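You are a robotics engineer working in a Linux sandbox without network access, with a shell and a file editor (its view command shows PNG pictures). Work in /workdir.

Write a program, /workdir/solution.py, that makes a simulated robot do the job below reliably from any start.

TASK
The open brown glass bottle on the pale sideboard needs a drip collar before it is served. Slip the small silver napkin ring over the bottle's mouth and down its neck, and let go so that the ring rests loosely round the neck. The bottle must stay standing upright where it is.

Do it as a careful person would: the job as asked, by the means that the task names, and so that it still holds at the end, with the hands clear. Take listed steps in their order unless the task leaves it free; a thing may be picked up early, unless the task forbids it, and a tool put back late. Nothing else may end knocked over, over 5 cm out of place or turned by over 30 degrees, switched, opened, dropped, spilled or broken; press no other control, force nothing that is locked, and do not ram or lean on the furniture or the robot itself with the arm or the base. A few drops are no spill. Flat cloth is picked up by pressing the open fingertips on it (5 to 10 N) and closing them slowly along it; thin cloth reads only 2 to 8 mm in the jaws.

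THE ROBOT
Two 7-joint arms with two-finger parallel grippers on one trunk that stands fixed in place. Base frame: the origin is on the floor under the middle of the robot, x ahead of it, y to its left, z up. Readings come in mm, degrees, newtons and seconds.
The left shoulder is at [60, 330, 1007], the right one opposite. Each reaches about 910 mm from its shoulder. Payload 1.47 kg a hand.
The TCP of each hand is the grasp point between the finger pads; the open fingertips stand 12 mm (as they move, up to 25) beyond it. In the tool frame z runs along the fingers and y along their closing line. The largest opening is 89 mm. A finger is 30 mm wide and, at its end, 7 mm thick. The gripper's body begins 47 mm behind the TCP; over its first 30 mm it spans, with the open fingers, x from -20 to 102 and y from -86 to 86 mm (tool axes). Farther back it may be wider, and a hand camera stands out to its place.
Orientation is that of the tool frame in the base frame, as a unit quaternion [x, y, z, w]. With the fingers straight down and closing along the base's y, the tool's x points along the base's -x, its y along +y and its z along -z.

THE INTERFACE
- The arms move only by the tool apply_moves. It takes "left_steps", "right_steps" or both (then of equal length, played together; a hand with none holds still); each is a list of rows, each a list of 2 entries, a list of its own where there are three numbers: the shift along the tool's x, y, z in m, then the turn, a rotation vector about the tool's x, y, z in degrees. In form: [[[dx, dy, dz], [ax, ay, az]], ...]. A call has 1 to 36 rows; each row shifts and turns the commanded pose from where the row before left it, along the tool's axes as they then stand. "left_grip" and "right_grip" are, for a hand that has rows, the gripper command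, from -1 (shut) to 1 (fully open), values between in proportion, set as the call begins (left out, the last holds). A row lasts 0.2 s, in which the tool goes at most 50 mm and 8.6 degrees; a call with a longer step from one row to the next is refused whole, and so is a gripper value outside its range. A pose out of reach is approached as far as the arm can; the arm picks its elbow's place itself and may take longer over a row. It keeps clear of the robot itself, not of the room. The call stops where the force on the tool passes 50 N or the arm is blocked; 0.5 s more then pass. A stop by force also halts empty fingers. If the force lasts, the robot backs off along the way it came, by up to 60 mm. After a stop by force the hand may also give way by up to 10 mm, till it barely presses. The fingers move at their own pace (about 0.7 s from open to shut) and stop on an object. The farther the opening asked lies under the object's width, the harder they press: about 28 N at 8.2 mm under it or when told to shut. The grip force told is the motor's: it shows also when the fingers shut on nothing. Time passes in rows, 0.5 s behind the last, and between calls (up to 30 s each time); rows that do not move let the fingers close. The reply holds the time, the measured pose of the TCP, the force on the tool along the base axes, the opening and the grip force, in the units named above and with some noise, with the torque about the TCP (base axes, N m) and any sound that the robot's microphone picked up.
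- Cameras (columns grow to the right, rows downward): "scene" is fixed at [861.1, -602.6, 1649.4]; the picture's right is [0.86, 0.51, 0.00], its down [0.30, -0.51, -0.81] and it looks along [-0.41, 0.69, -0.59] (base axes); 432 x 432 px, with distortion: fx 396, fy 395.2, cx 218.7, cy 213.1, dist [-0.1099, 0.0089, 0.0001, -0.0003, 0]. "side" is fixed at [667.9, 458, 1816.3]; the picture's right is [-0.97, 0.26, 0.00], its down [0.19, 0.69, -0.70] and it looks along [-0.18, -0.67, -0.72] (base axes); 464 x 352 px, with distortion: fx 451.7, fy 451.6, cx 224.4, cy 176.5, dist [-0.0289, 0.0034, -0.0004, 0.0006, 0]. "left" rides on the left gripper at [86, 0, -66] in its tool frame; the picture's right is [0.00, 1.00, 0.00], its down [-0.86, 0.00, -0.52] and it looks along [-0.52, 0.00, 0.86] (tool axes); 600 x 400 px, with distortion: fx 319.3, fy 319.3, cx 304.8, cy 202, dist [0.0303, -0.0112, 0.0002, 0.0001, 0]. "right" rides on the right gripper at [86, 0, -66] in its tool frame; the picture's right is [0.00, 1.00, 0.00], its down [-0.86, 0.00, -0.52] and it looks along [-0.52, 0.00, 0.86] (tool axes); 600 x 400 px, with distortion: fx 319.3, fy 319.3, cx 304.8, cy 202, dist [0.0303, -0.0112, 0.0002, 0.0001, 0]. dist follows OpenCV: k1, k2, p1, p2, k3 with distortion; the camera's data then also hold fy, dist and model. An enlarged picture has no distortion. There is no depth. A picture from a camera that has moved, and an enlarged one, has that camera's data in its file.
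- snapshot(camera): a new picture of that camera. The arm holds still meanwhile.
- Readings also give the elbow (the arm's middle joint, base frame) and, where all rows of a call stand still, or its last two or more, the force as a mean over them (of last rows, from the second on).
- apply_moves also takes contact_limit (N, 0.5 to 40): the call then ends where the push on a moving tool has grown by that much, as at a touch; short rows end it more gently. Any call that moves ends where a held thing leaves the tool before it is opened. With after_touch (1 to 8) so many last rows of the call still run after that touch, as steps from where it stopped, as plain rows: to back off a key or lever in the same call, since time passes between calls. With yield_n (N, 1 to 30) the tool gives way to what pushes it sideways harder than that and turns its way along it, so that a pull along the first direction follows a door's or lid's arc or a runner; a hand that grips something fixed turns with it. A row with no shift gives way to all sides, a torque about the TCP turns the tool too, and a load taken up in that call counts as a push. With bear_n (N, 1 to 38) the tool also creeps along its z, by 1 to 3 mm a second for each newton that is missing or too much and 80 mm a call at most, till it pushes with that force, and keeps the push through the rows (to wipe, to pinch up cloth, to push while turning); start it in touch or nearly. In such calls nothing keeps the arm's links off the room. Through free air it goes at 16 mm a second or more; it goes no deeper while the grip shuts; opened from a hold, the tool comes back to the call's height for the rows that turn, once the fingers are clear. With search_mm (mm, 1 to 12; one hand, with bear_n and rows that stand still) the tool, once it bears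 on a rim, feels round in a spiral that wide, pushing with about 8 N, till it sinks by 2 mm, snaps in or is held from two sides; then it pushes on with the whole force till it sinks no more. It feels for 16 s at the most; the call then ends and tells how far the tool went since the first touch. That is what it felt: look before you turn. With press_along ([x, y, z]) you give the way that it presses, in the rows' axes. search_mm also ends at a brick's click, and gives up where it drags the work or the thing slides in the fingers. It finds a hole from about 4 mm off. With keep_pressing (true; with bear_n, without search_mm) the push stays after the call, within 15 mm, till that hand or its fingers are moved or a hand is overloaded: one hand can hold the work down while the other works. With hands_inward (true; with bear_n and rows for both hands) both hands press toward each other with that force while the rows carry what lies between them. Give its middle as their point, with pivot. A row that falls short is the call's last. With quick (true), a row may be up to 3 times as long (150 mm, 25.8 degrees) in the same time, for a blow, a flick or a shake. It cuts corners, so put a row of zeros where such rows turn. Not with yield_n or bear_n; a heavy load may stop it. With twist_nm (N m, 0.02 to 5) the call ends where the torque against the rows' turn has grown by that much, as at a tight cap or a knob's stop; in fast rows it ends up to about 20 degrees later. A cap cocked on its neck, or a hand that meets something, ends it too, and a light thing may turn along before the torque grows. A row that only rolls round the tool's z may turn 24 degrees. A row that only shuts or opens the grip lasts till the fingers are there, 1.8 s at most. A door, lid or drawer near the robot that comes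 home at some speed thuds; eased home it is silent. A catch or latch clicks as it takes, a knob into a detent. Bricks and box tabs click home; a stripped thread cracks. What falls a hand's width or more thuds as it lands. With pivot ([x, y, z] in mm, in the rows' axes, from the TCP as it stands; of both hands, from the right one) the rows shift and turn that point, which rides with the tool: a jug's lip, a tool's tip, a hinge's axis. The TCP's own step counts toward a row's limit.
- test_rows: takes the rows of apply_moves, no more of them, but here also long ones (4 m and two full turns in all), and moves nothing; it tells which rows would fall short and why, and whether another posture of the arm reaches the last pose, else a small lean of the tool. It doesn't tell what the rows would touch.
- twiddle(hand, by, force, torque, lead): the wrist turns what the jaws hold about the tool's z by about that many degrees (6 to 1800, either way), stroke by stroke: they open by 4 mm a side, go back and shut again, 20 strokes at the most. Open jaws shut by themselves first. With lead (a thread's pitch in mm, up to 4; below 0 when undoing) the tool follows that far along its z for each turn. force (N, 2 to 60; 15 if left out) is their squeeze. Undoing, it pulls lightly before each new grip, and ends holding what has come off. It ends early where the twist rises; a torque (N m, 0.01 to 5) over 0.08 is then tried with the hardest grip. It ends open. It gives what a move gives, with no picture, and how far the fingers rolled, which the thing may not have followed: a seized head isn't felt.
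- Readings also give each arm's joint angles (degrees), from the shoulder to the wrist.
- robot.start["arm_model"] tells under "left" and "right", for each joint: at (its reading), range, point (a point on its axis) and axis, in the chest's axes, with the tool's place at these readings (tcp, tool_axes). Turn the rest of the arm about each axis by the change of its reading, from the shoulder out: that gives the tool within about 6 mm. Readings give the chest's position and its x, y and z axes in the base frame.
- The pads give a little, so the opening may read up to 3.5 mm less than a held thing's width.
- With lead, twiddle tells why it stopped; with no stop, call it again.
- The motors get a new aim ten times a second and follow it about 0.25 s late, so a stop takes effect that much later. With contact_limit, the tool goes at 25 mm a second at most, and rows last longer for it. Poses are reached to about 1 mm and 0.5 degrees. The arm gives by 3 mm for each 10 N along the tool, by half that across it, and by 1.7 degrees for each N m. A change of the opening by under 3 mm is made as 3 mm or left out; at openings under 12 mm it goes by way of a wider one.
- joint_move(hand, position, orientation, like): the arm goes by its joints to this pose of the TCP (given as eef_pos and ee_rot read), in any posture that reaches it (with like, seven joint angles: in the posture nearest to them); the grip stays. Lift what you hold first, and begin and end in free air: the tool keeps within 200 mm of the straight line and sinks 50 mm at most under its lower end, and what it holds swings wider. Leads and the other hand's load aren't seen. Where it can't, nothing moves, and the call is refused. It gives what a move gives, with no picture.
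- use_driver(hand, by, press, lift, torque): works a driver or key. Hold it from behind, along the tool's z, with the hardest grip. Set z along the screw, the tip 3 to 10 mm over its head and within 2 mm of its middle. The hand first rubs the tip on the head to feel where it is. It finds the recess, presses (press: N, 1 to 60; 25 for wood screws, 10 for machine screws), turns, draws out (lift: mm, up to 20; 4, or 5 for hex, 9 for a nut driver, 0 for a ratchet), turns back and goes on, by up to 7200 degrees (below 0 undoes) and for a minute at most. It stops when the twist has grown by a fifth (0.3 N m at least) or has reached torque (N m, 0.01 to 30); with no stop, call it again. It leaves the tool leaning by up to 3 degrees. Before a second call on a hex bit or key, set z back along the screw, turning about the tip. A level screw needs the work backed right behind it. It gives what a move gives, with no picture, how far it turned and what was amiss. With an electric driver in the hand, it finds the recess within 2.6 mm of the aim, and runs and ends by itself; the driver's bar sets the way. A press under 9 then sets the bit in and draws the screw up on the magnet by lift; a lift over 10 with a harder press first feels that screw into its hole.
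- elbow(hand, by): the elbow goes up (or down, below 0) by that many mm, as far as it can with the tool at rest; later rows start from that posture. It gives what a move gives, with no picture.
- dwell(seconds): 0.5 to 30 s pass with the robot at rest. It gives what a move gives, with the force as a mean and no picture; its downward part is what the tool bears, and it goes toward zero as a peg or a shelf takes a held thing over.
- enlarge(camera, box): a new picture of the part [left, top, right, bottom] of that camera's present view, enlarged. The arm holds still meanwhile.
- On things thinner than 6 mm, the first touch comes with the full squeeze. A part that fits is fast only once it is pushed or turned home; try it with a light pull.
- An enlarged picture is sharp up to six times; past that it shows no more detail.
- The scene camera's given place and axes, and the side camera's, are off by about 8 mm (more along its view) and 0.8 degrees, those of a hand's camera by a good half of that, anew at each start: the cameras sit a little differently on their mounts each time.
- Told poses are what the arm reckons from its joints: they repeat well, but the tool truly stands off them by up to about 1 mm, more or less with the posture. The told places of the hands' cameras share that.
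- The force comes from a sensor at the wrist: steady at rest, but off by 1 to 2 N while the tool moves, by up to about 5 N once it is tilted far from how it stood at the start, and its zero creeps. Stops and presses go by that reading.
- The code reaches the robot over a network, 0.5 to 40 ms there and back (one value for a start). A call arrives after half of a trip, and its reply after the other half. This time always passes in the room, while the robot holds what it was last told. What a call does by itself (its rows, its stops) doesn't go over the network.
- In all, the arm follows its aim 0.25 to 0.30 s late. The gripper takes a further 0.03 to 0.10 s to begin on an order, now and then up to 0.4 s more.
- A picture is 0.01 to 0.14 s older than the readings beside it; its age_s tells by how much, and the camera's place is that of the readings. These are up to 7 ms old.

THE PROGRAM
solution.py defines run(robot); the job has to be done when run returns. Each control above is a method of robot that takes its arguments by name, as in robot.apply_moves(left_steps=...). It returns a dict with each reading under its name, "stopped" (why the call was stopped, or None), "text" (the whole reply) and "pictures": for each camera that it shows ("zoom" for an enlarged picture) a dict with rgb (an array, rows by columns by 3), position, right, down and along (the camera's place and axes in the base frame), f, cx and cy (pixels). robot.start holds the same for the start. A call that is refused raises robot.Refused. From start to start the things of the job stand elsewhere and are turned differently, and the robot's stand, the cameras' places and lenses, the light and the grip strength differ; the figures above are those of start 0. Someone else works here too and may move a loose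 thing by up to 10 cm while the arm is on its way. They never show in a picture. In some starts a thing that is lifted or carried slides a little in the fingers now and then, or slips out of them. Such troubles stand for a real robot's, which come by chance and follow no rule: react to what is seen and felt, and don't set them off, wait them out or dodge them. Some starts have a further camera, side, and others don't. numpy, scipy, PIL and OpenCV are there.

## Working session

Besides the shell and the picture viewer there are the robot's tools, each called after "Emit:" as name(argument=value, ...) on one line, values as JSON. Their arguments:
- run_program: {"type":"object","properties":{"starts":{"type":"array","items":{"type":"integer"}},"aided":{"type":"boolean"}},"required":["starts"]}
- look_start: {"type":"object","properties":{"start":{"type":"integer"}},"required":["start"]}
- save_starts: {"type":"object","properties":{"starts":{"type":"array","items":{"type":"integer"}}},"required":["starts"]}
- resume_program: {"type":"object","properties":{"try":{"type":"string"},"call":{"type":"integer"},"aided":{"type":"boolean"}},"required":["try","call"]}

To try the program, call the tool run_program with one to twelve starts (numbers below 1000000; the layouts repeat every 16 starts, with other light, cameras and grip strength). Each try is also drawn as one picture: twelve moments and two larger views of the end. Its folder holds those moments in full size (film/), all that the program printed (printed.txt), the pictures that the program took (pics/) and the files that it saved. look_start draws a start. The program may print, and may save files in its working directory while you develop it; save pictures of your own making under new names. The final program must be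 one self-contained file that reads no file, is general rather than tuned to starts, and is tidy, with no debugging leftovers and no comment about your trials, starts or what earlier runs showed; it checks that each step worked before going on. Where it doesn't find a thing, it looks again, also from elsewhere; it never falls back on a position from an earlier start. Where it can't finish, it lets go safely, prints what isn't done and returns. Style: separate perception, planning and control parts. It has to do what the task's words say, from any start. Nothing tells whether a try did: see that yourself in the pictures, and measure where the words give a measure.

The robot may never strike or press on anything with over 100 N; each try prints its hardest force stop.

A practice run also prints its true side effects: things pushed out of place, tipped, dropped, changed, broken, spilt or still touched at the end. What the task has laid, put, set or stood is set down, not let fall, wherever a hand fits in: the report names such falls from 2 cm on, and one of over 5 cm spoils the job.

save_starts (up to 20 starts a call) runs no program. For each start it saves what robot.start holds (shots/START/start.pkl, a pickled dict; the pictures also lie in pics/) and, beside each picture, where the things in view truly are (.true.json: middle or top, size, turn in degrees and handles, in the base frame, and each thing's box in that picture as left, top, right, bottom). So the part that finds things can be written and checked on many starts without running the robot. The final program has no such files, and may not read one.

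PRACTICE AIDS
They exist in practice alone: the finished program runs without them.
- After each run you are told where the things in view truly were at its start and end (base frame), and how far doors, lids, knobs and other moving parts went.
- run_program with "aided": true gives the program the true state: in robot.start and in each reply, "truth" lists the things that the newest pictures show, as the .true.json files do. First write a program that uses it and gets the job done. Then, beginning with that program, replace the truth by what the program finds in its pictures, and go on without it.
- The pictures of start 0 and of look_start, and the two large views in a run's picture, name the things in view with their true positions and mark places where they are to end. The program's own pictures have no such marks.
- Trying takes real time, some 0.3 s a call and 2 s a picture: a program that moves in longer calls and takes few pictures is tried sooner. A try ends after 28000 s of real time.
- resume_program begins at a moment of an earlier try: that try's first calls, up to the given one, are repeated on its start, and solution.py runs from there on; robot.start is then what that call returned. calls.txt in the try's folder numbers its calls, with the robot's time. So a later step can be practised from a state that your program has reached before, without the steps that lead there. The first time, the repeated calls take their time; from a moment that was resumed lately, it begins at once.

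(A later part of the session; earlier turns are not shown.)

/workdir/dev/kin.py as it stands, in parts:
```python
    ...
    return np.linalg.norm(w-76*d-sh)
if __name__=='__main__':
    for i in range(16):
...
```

Emit:
run_program(starts=[0], aided=true)

```text
start 0: the program ran to its end; ended at 21 s after 25 calls; force stops 0; side effects: none; picture: runs/002_start0/film.png
truly, at the start (base frame, mm): napkin ring middle [710.0, -160.0, 1033.0], turned -90.0 degrees; uncapped cider bottle middle [770.0, -20.0, 1115.0], turned -90.0 degrees
truly, at the end (base frame, mm): napkin ring middle [770.0, -20.0, 1178.0], turned -90.0 degrees; uncapped cider bottle middle [770.0, -20.0, 1115.0], turned -90.0 degrees; music disc middle [920.0, -190.0, 1021.0], turned -90.0 degrees; music disc middle [760.0, -330.0, 1021.0], turned 47.0 degrees; white sideboard candle drawer middle [737.0, -265.0, 934.0], slid to 0.0 (shut 0.0, open 296.0); bud vase middle [820.0, 250.0, 1096.0], turned -90.0 degrees; serving tray middle [820.0, 250.0, 1032.0], turned -90.0 degrees; white sideboard napkin drawer middle [737.0, 225.0, 934.0], slid to 0.0 (shut 0.0, open 296.0); music disc middle [920.0, -330.0, 1021.0], turned -90.0 degrees
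truly, parts that move: white sideboard candle drawer slides from 0 (shut) to 296 (open) mm: 0 at the start, 0 to 0 on the way, 0 at the end; white sideboard napkin drawer slides from 0 (shut) to 296 (open) mm: 0 at the start, 0 to 0 on the way, 0 at the end
ger_gap: 40.9
right_grip_force: 28.0
right_joint angles: [16.4, 11.4, -3.3, 121.4, -7.8, -13.0, 7.3]
right_elbow: [165.9, -302.0, 1284.0]
right joints allow a turn about the tool's z of: [330.0, -330.0]
chest position: [-0.1, 0.2, 1007.1]
chest axes: [[1.0, 0.0, 0.0], [0.0, 1.0, 0.0], [0.0, 0.0, 1.0]]
5.16 times; it has an f, cx and cy of its own
{'position': array([ 861.1, -602.6, 1649.4]), 'right': array([0.8592, 0.5116, 0.    ]), 'down': array([ 0.3025, -0.508 , -0.8065]), 'along': array([-0.4126,  0.693 , -0.5912]), 'f': 2043.6, 'cx': -54.7, 'cy': -399.5, 'age_s': 0.086} (432, 432, 3)
--- None [ 703.  -162.1 1264.8] [4.9, 2.0, 9.9, 96.8, -0.4, 21.3, 0.1] [0.0, 0.3, -0.1] 40.9 [] 12.2
   err [-0.2 -0.3 -0.2] [-0.05 -0.    0.04]
--- None [ 715.2  -44.3 1264.9] [11.6, 12.7, 13.6, 83.7, -6.4, 23.9, 4.0] [0.5, 0.2, -0.2] 40.9 [] 13.7
   err [ 0.2 -0.3 -0.1] [-0.08 -0.11 -0.02]
--- None [ 763.2  -22.8 1251. ] [14.7, 24.8, 12.2, 69.1, -9.8, 26.5, 5.5] [-0.3, 0.4, -0.1] 40.9 [] 15.1
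   err [-0.4  0.   1. ] [-0.06 -0.21 -0.01]
--- stopped in row 13 (right hand): the force on the tool changed by as much as was asked; the commanded pose now lies on the row's line, as far along as the tool got [ 763.2  -23.6 1195.8] [14.5, 23.9, 11.2, 79.0, -10.7, 18.1, 6.8] [-1.3, -0.6, 0.7] 40.9 [] 18.3
   err [-0.4 -0.8  5.8] [0.17 0.51 0.04]
clock: 18.3
left_eef_pos: [303.1, 105.0, 1333.9]
left_ee_rot: [0.0, 1.0, 0.0, 0.0]
left_wrist_force: [0.1, -0.1, -0.2]
left_moment: [0.01, 0.01, 0.0]
left_finger_gap: 88.7
left_grip_force: 0.1
left_joint angles: [34.1, -2.1, 8.1, 52.2, 0.4, 129.9, -137.5]
left_elbow: [90.1, 301.0, 1302.1]
right_eef_pos: [763.2, -23.6, 1195.8]
right_ee_rot: [0.85, 0.177, 0.486, -0.1]
right_wrist_force: [-1.3, -0.6, 0.7]
right_moment: [0.0, 0.02, 0.01]
right_finger_gap: 40.9
right_grip_force: 28.1
right_joint angles: [14.5, 23.9, 11.2, 79.0, -10.7, 18.1, 6.8]
right_elbow: [217.9, -279.1, 1254.0]
right joints allow a turn about the tool's z of: [200.0, -210.0]
chest position: [-0.1, 0.2, 1007.1]
chest axes: [[1.0, 0.0, 0.0], [0.0, 1.0, 0.0], [0.0, 0.0, 1.0]]
stopped in row 13 (right hand): the force on the tool changed by as much as was asked; the commanded pose now lies on the row's line, as far along as the tool got
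--- None [ 764.  -23. 1196.] [14.5, 24.0, 11.1, 79.1, -10.8, 17.6, 6.9] [-0.3, 0.3, 0.0] 88.7 [] 19.5
--- None [ 680.9  -58.6 1225.8] [9.8, 4.6, 14.2, 100.2, -3.4, 15.5, 2.4] [0.1, 0.8, 0.2] 88.7 [] 21.5
   err [-0.6  0.4 -0.2] [0.01 0.06 0.  ]
```

```bash
cd /workdir; ls -R runs/002_start0; cat runs/002_start0/calls.txt; head -c 5000 runs/002_start0/printed.txt
```

```text
runs/002_start0:
calls.txt
film
film.png
pics
printed.txt
solution.py

runs/002_start0/film:
00_0s.png
01_0s.png
02_6s.png
03_6s.png
04_6s.png
05_12s.png
06_12s.png
07_18s.png
08_18s.png
09_18s.png
10_21s.png
11_21s.png

runs/002_start0/pics:
000_left.json
000_left.png
000_right.json
000_right.png
000_scene.json
000_scene.png
000_side.json
000_side.png
004_right.json
004_right.png
007_right.json
007_right.png
009_right.json
009_right.png
011_right.json
011_right.png
012_zoom.json
012_zoom.png
015_right.json
015_right.png
017_right.json
017_right.png
019_right.json
019_right.png
020_zoom.json
020_zoom.png
023_right.json
023_right.png
025_right.json
025_right.png
027_right.json
027_right.png
028_zoom.json
028_zoom.png
1 2.2 s apply_moves
2 2.2 s test_rows
3 4.5 s apply_moves
4 4.5 s snapshot
5 6.1 s apply_moves
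6 6.1 s snapshot
7 8.1 s apply_moves
8 8.1 s snapshot
9 9.8 s apply_moves
10 9.8 s snapshot
11 9.8 s enlarge
12 12.2 s apply_moves
13 12.2 s snapshot
14 13.7 s apply_moves
15 13.7 s snapshot
16 15.1 s apply_moves
17 15.1 s snapshot
18 15.1 s enlarge
19 18.3 s apply_moves
20 18.4 s snapshot
21 19.5 s apply_moves
22 19.5 s snapshot
23 21.5 s apply_moves
24 21.5 s snapshot
25 21.5 s enlarge
--- None [ 268.4 -174.9 1334.3] [20.8, -16.8, 9.6, 66.8, 3.5, 129.4, 12.4] [0.4, 0.0, -0.1] 88.7 [] 2.2
clock: 2.2
left_eef_pos: [303.0, 105.0, 1333.9]
left_ee_rot: [0.0, 1.0, 0.0, 0.0]
left_wrist_force: [0.1, 0.0, 0.1]
left_moment: [0.01, 0.01, 0.0]
left_finger_gap: 88.7
left_grip_force: 0.1
left_joint angles: [34.1, -2.0, 8.1, 52.1, 0.4, 129.9, -137.5]
left_elbow: [90.1, 301.0, 1302.1]
right_eef_pos: [268.4, -174.9, 1334.3]
right_ee_rot: [0.985, 0.172, 0.003, -0.001]
right_wrist_force: [0.4, 0.0, -0.1]
right_moment: [0.0, 0.06, -0.01]
right_finger_gap: 88.7
right_grip_force: 0.0
right_joint angles: [20.8, -16.8, 9.6, 66.8, 3.5, 129.4, 12.4]
right_elbow: [24.2, -334.0, 1302.0]
right joints allow a turn about the tool's z of: [210.0, -200.0]
chest position: [-0.1, 0.2, 1007.1]
chest axes: [[1.0, 0.0, 0.0], [0.0, 1.0, 0.0], [0.0, 0.0, 1.0]]
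dict_keys(['stopped', 'text', 'clock', 'left_eef_pos', 'left_ee_rot', 'left_wrist_force', 'left_moment', 'left_finger_gap', 'left_grip_force', 'left_joint angles', 'left_elbow', 'right_eef_pos', 'right_ee_rot', 'right_wrist_force', 'right_moment', 'right_finger_gap', 'right_grip_force', 'right_joint angles', 'right_elbow', "right joints allow a turn about the tool's z of", 'chest position', 'chest axes', 'truth', 'pictures'])
{'stopped': None, 'text': 'every row is in reach', 'every row is in reach': '', 'truth': [{'name': 'napkin ring', 'centre': [710.0, -160.0, 1033.0], 'size': [44.0, 44.0, 26.0], 'yaw': -90.0, 'tilt': 0, 'foot_top_z': [1020.0, 1046.0]}, {'name': 'uncapped cider bottle', 'centre': [770.0, -20.0, 1115.0], 'size': [64.0, 64.0, 190.0], 'yaw': -90.0, 'tilt': 0, 'foot_top_z': [1020.0, 1210.0]}], 'pictures': {}}
--- None [ 565.5 -197.4 1298.3] [18.4, -24.7, -2.9, 117.2, -3.1, 27.8, 1.9] [-0.2, 0.0, 0.0] 88.7 [] 4.5
   err [ 0.6  0.6 -1.7] [-0.08  0.28  0.27]
taken dict_keys(['stopped', 'text', 'taken', 'truth', 'pictures'])
--- None [ 651.7 -174.6 1129.8] [16.3, -4.7, -2.2, 126.6, -4.7, -2.0, 4.4] [-0.1, 0.5, -0.9] 88.7 [] 6.1
   err [-0.3  0.6 -0.2] [ 0.16 -0.01 -0.1 ]
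--- None [ 703.3 -161.1 1050.3] [18.9, 11.4, -5.6, 121.4, -6.5, -12.9, 6.8] [-0.2, 0.1, 0.1] 88.7 [] 8.1
   err [0.1 0.7 1.3] [ 0.27 -0.09 -0.04]
--- None [ 703.  -161.8 1049.7] [16.4, 11.4, -3.3, 121.4, -7.8, -13.0, 7.3] [0.0, 0.4, 0.1] 40.9 [] 9.8
clock: 9.8
left_eef_pos: [303.1, 105.1, 1333.9]
left_ee_rot: [0.0, 1.0, 0.0, 0.0]
left_wrist_force: [0.0, -0.1, 0.1]
left_mean force: [-0.01, -0.05, 0.09]
left_moment: [0.01, -0.01, 0.0]
left_finger_gap: 88.7
left_grip_force: 0.2
left_joint angles: [34.1, -2.1, 8.1, 52.2, 0.4, 129.9, -137.5]
left_elbow: [90.1, 301.0, 1302.1]
right_eef_pos: [703.0, -161.8, 1049.7]
right_ee_rot: [0.859, 0.111, 0.496, -0.064]
right_wrist_force: [0.0, 0.4, 0.1]
right_mean force: [-0.11, 0.25, 0.1]
right_moment: [0.03, 0.01, 0.01]
right_finger_gap: 40.9
right_grip_force: 28.0
right_joint angles: [16.4, 11.4, -3.3, 121.4, -7.8, -13.0, 7.3]
right_elbow: [165.9, -302.0, 1284.0]
right joints allow a turn about the tool's z of: [330.0, -330.0]
chest position: [-0.1, 0.2, 1007.1]
chest axes: [[1.0, 0.0, 0.0], [0.0, 1.0, 0.0], [0.0, 0.0, 1.0]]
5.16 times; it has an f, cx and cy of its own
{'position': array([ 861.1, -602.6, 1649.4]), 'right': array([0.8592, 0.5116, 0.    ]), 'down': array([ 0.3025, -0.508 , -0.8065]), 'along': array([-0.4126,  0.693 , -0.5912]), 'f': 2043.6, 'cx': -54.7, 'cy': -399.5, 'age_s': 0.086} (432, 432, 3)
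--- None [ 703.  -162.1 1264.8] [4.9, 2.0, 9.9, 96.8, -0.4, 21.3, 0.1] [0.0, 0.3, -0.1] 40.9 [] 12.2
   err [-0.2 -0.3 -0.2] [-0.05 -0.    0.04]
--- None [ 715.2  -44.3 1264.9] [11.6, 12.7, 13.6, 83.7, -6.4, 23.9, 4.0] [0.5, 0.2, -0.2] 40.9 [] 13.7
   err [ 0.2 -0.3 -0.1] [-0.08 -0.11 -0.02]
--- None [ 763.2  -22.8 1251. ] [14.7, 24.8, 12.2, 69.1, -9.8, 26.5, 5.5] [-0.3, 0.4, -0.1] 40.9 [] 15.1
   err [-0.4  0.   1. ] [-0.06 -0.21 -0.01]
--- stopped in row 13 (right hand): the force on the tool changed by as much as was asked; the commanded pose now lies on the row's line, as far along as the tool got [ 763.2  -23.6 1195.8] [14.5, 23.9, 11.2, 79.0, -10.7, 18.1, 6.8] [-1.3, -0.6, 0.7] 40.9 [] 18.3
   err [-0.4 -0.8  5.8] [0.17 0.51 0.04]
clock: 18.3
left_eef_pos: [303.1, 105.0, 1333.9]
left_ee_rot: [0.0, 1.0, 0.0, 0.0]
left_wrist_force: [0.1, -0.1, -0.2]
left_moment: [0.01, 0.01, 0.0]
left_finger_gap: 88.7
left_grip_force: 0.1
left_joint angles: [34.1, -2.1, 8.1, 52.2, 0.4, 129.9, -137.5]
left_elbow: [90.1, 301.0, 1302.1]
right_eef_pos: [763.2, -23.6, 1195.8]
right_ee_rot: [0.85, 0.177, 0.486, -0.1]
right_wrist_force: [-1.3, -0.6, 0.7]
right_moment: [0.0, 0.02, 0.01]
right_finger_gap: 40.9
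right_grip_force: 28.1
right_joint angles: [14.5, 23.9, 11.2, 79.0, -10.7, 18.1, 6.8]
right_elbow: [217.9, -279.1, 1254.0]
right joints allow a turn about the tool's z of: [200.0, -210.0]
chest position: [-0.1, 0.2, 1007.1]
chest axes: [[1.0, 0.0, 0.0], [0.0, 1.0, 0.0], [0.0, 0.0, 1.0]]
stopped in row 13 (right hand): the force on the tool changed by as much as was 
```

View /workdir/runs/002_start0/film.png

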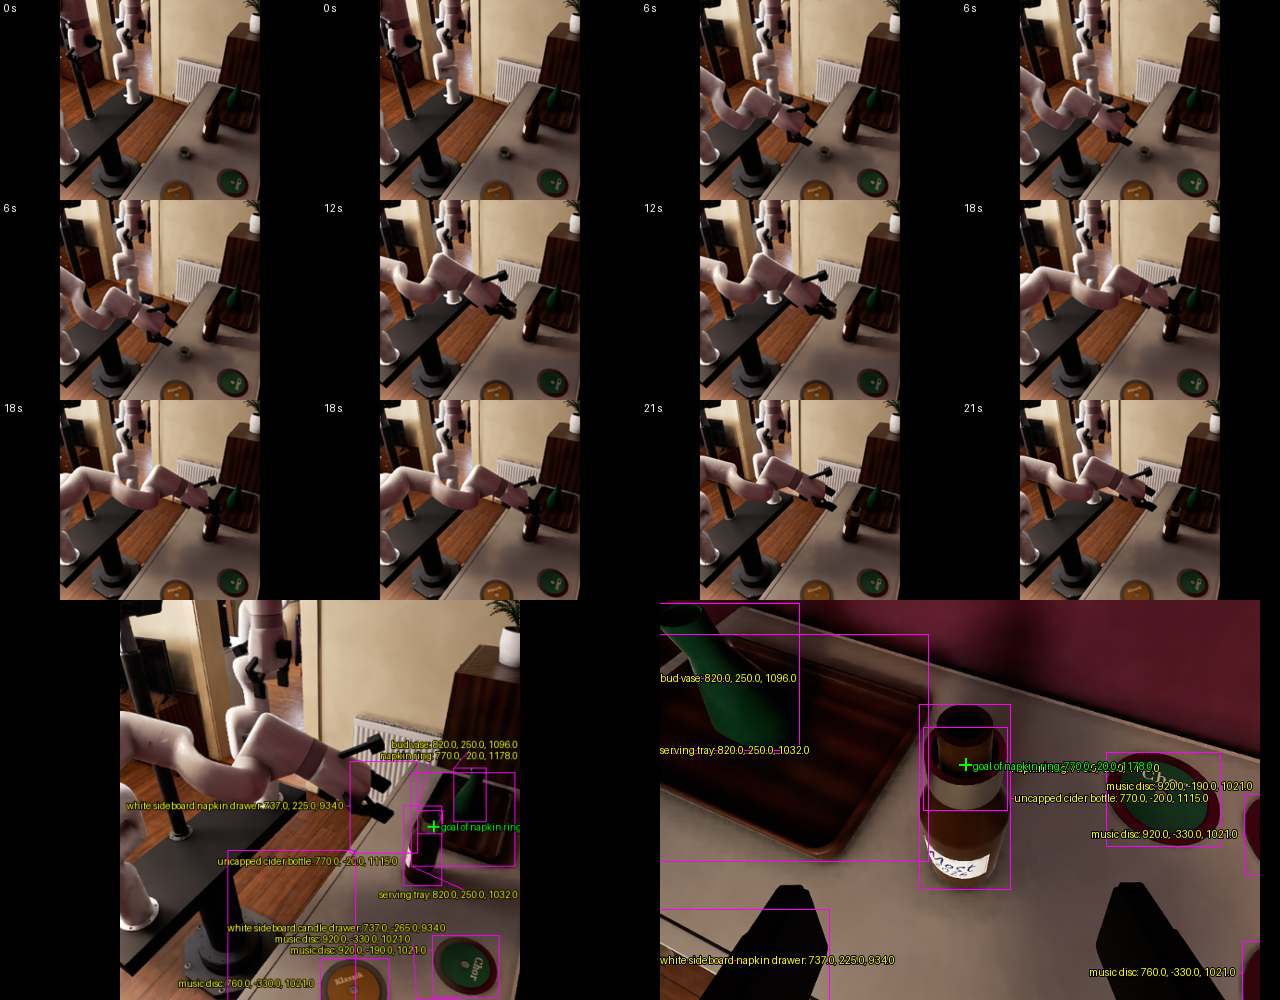

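```bash
cd /workdir; cat > dev/sheet.py <<'EOF'
import sys, cv2, numpy as np, os
def sheet(files,out,cols=3,w=600,h=400,gamma=1.0):
    ims=[]
    for f in files:
        im=cv2.imread(f) if isinstance(f,str) else f
        s=min(w/im.shape[1],h/im.shape[0]); im=cv2.resize(im,None,fx=s,fy=s,interpolation=cv2.INTER_AREA if s<1 else cv2.INTER_CUBIC)
        if gamma!=1: im=(255*(im/255.)**gamma).astype(np.uint8)
        c=np.zeros((h,w,3),np.uint8); c[:im.shape[0],:im.shape[1]]=im[:h,:w]
        if isinstance(f,str): cv2.putText(c,f.replace('runs/','').replace('/pics','').replace('.png',''),(4,14),0,0.45,(0,255,255),1)
        ims.append(c)
    while len(ims)%cols: ims.append(np.zeros((h,w,3),np.uint8))
    cv2.imwrite(out,np.vstack([np.hstack(ims[i:i+cols]) for i in range(0,len(ims),cols)]))
if __name__=='__main__':
    sheet(sys.argv[6:],sys.argv[1],int(sys.argv[2]),int(sys.argv[3]),int(sys.argv[4]),float(sys.argv[5]))
EOF
python3 dev/sheet.py /tmp/s.png 3 600 400 1 $(ls runs/002_start0/pics/*.png | grep -v 000_ | grep -v 012_)
```

```text
(no output)
```

View /tmp/s.png

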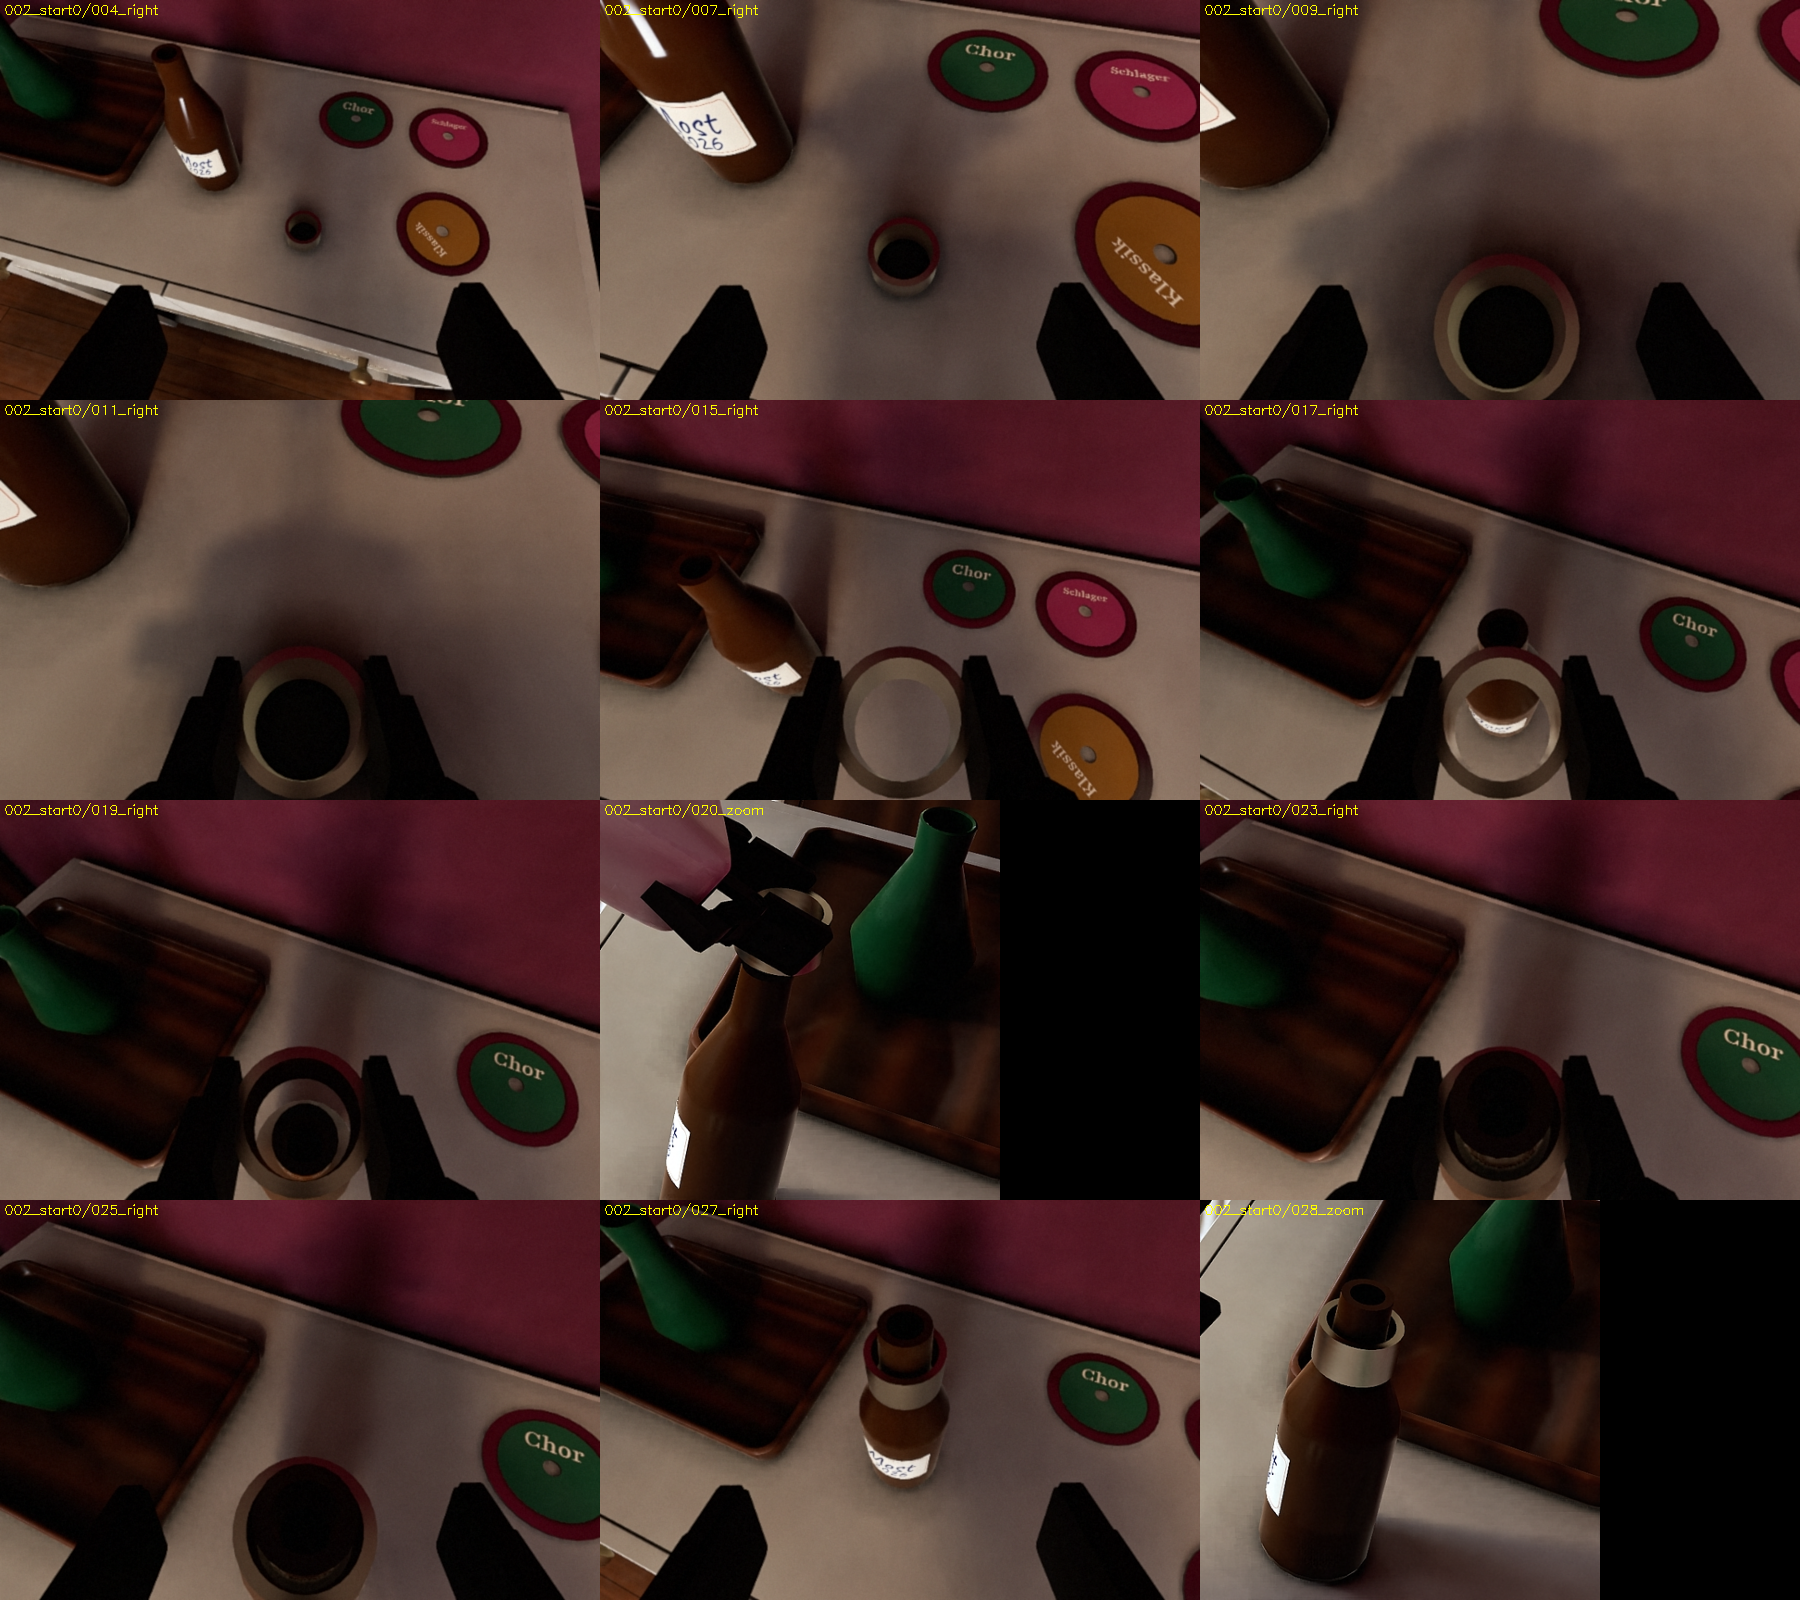

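```bash
cd /workdir; cat > solution.py <<'EOF'
import numpy as np, pickle
from scipy.spatial.transform import Rotation as Rot
SH={'right':np.array([60,-330,1007.]),'left':np.array([60,330,1007.])}
def tool_frame(yaw, pitch):
    c,s=np.cos(np.radians(yaw)),np.sin(np.radians(yaw)); p=np.radians(pitch)
    r=np.array([c,s,0]); up=np.array([0,0,1.])
    z=r*np.sin(p)-up*np.cos(p); x=r*np.cos(p)+up*np.sin(p)
    return np.column_stack([x,np.cross(z,x),z])
def wrist_dist(sh,p,R):
    w=p-246.8*R[:,2]
    d=w-sh; d-= R[:,2]*(d@R[:,2]); d/=np.linalg.norm(d)
    return np.linalg.norm(w-76*d-sh)
def facing(h,p,pitch=60):
    yaw=np.degrees(np.arctan2(*(p-SH[h])[1::-1]))
    return tool_frame(yaw,pitch),np.array([np.cos(np.radians(yaw)),np.sin(np.radians(yaw)),0])
LOG=[]
class Arm:
    def __init__(s,robot,hand):
        s.robot=robot; s.hand=hand; s.last=robot.start; s.T={}; s.note(robot.start)
    def note(s,r):
        for t in r.get('truth',[]): s.T[t['name']]=t
    @property
    def ring(s): return np.array(s.T['napkin ring']['centre'])
    @property
    def bot(s): return np.array(s.T['uncapped cider bottle']['centre'])
    @property
    def p(s): return np.array(s.last[s.hand+'_eef_pos'])
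    @property
    def R(s): return Rot.from_quat(s.last[s.hand+'_ee_rot']).as_matrix()
    def rows(s,p,R,step=40,turn=8):
        p0,R0=s.p,s.R
        rv=Rot.from_matrix(R0.T@R).as_rotvec()
        n=int(max(1,np.ceil(np.linalg.norm(p-p0)/step),np.ceil(np.degrees(np.linalg.norm(rv))/turn)))
        rows=[]
        for i in range(n):
            Ri=R0@Rot.from_rotvec(rv*i/n).as_matrix()
            rows.append([list(Ri.T@(p-p0)/n/1000),list(np.degrees(rv/n))])
        return rows+[[[0,0,0],[0,0,0]]]
    def go(s,rows,grip=None,**kw):
        kw[s.hand+'_steps']=rows
        if grip is not None: kw[s.hand+'_grip']=grip
        s.last=s.robot.apply_moves(**kw); s.note(s.last)
        extra=[l for l in s.last['text'].split('\n') if not l.startswith(('left','right','chest','clock'))]
        if extra: print('   !!',s.last['clock'],extra)
        return s.last
    def move(s,p,R,grip=None,step=40,**kw):
        return s.go(s.rows(np.array(p,float),R,step),grip,**kw)
    def snap(s,tag,cam=None):
        cam=cam or s.hand
        r=s.robot.snapshot(camera=cam); s.note(r)
        LOG.append(dict(tag=tag,cam=cam,hand=s.hand,pic=r['pictures'][cam],p=s.p,R=s.R,gap=s.last[s.hand+'_finger_gap'],truth=dict(s.T)))
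        t=s.T['napkin ring']
        print(tag,s.last['clock'],'gap',s.last[s.hand+'_finger_gap'],s.last[s.hand+'_grip_force'],'ring',t['centre'],t['tilt'],'rel',np.round(s.R.T@(s.ring-s.p),0),'bot',s.bot,s.T['uncapped cider bottle']['tilt'])
def run(robot):
    try: job(robot)
    finally: pickle.dump(LOG,open('log.pkl','wb'))
def job(robot):
    a=Arm(robot,'right')
    rng=np.random.default_rng(int(robot.start['pictures']['scene']['rgb'].sum()))
    for c,p in robot.start['pictures'].items(): LOG.append(dict(tag='start',cam=c,pic=p,truth=dict(a.T)))
    def cost(h): return max(wrist_dist(SH[h],p,facing(h,p)[0]) for p in (np.r_[a.ring[:2],1048],np.r_[a.bot[:2],1265]))
    h=a.hand=min(SH,key=cost); print('hand',h,list(robot.start['pictures']))
    sg=1 if h=='right' else -1
    a.go([[[0,0,0],[0,0,20*sg]]]*8)
    a.move([430,-170*sg,1370],tool_frame(20*sg,60)); a.snap('survey')
    for attempt in range(3):
        R,d=facing(h,a.ring)
        a.move(np.r_[a.ring[:2],1290]-150*d,R,grip=1); a.snap('far')
        for k in range(3):
            aim=a.ring; R,d=facing(h,aim)
            a.move(np.r_[aim[:2],1130]-60*d,R); a.snap('near')
            if np.linalg.norm(a.ring-aim)>3: continue
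            a.move(np.r_[aim[:2],1085]-20*d,R,step=20); a.snap('hover')
            if np.linalg.norm(a.ring-aim)>3: continue
            a.move(np.r_[aim[:2],1049]-8*d,R,step=12); a.snap('around')
            if np.linalg.norm(a.ring-aim)<3: break
        a.go([[[0,0,0],[0,0,0]]],grip=-1); a.snap('grip')
        def held(): return np.linalg.norm(a.ring-a.p)<45 and a.last[h+'_finger_gap']>15
        a.move(a.p+[0,0,50],R,step=20); a.snap('lift')
        if not held(): a.snap('lost','scene'); continue
        a.move(np.r_[a.p[:2],1275],R,step=25); a.snap('high')
        if not held(): a.snap('lost','scene'); continue
        R,d=facing(h,a.bot)
        a.move(np.r_[a.bot[:2],1275]-95*d,R,step=25); a.snap('before')
        if not held(): a.snap('lost','scene'); continue
        for k in range(3):
            R,d=facing(h,a.bot); off=R@a.R.T@(a.ring-a.p)
            a.move(np.r_[a.bot[:2],1240]-off+np.r_[rng.normal(0,2,2),0]*(k==0),R,step=20); a.snap('over')
            if not held() or (k and np.linalg.norm((a.ring-a.bot)[:2])<2): break
        if not held(): a.snap('lost','scene'); continue
        a.move(a.p+[0,0,1212-a.ring[2]],R,step=5,contact_limit=3); a.snap('half')
        a.move(a.p+[0,0,1180-a.ring[2]],R,step=4,contact_limit=3); a.snap('down')
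        a.go([[[0,0,0],[0,0,0]]],grip=1)
        a.move(a.p-90*d+[0,0,10],R,step=15); a.snap('done')
        return
EOF
```

```text
(no output)
```

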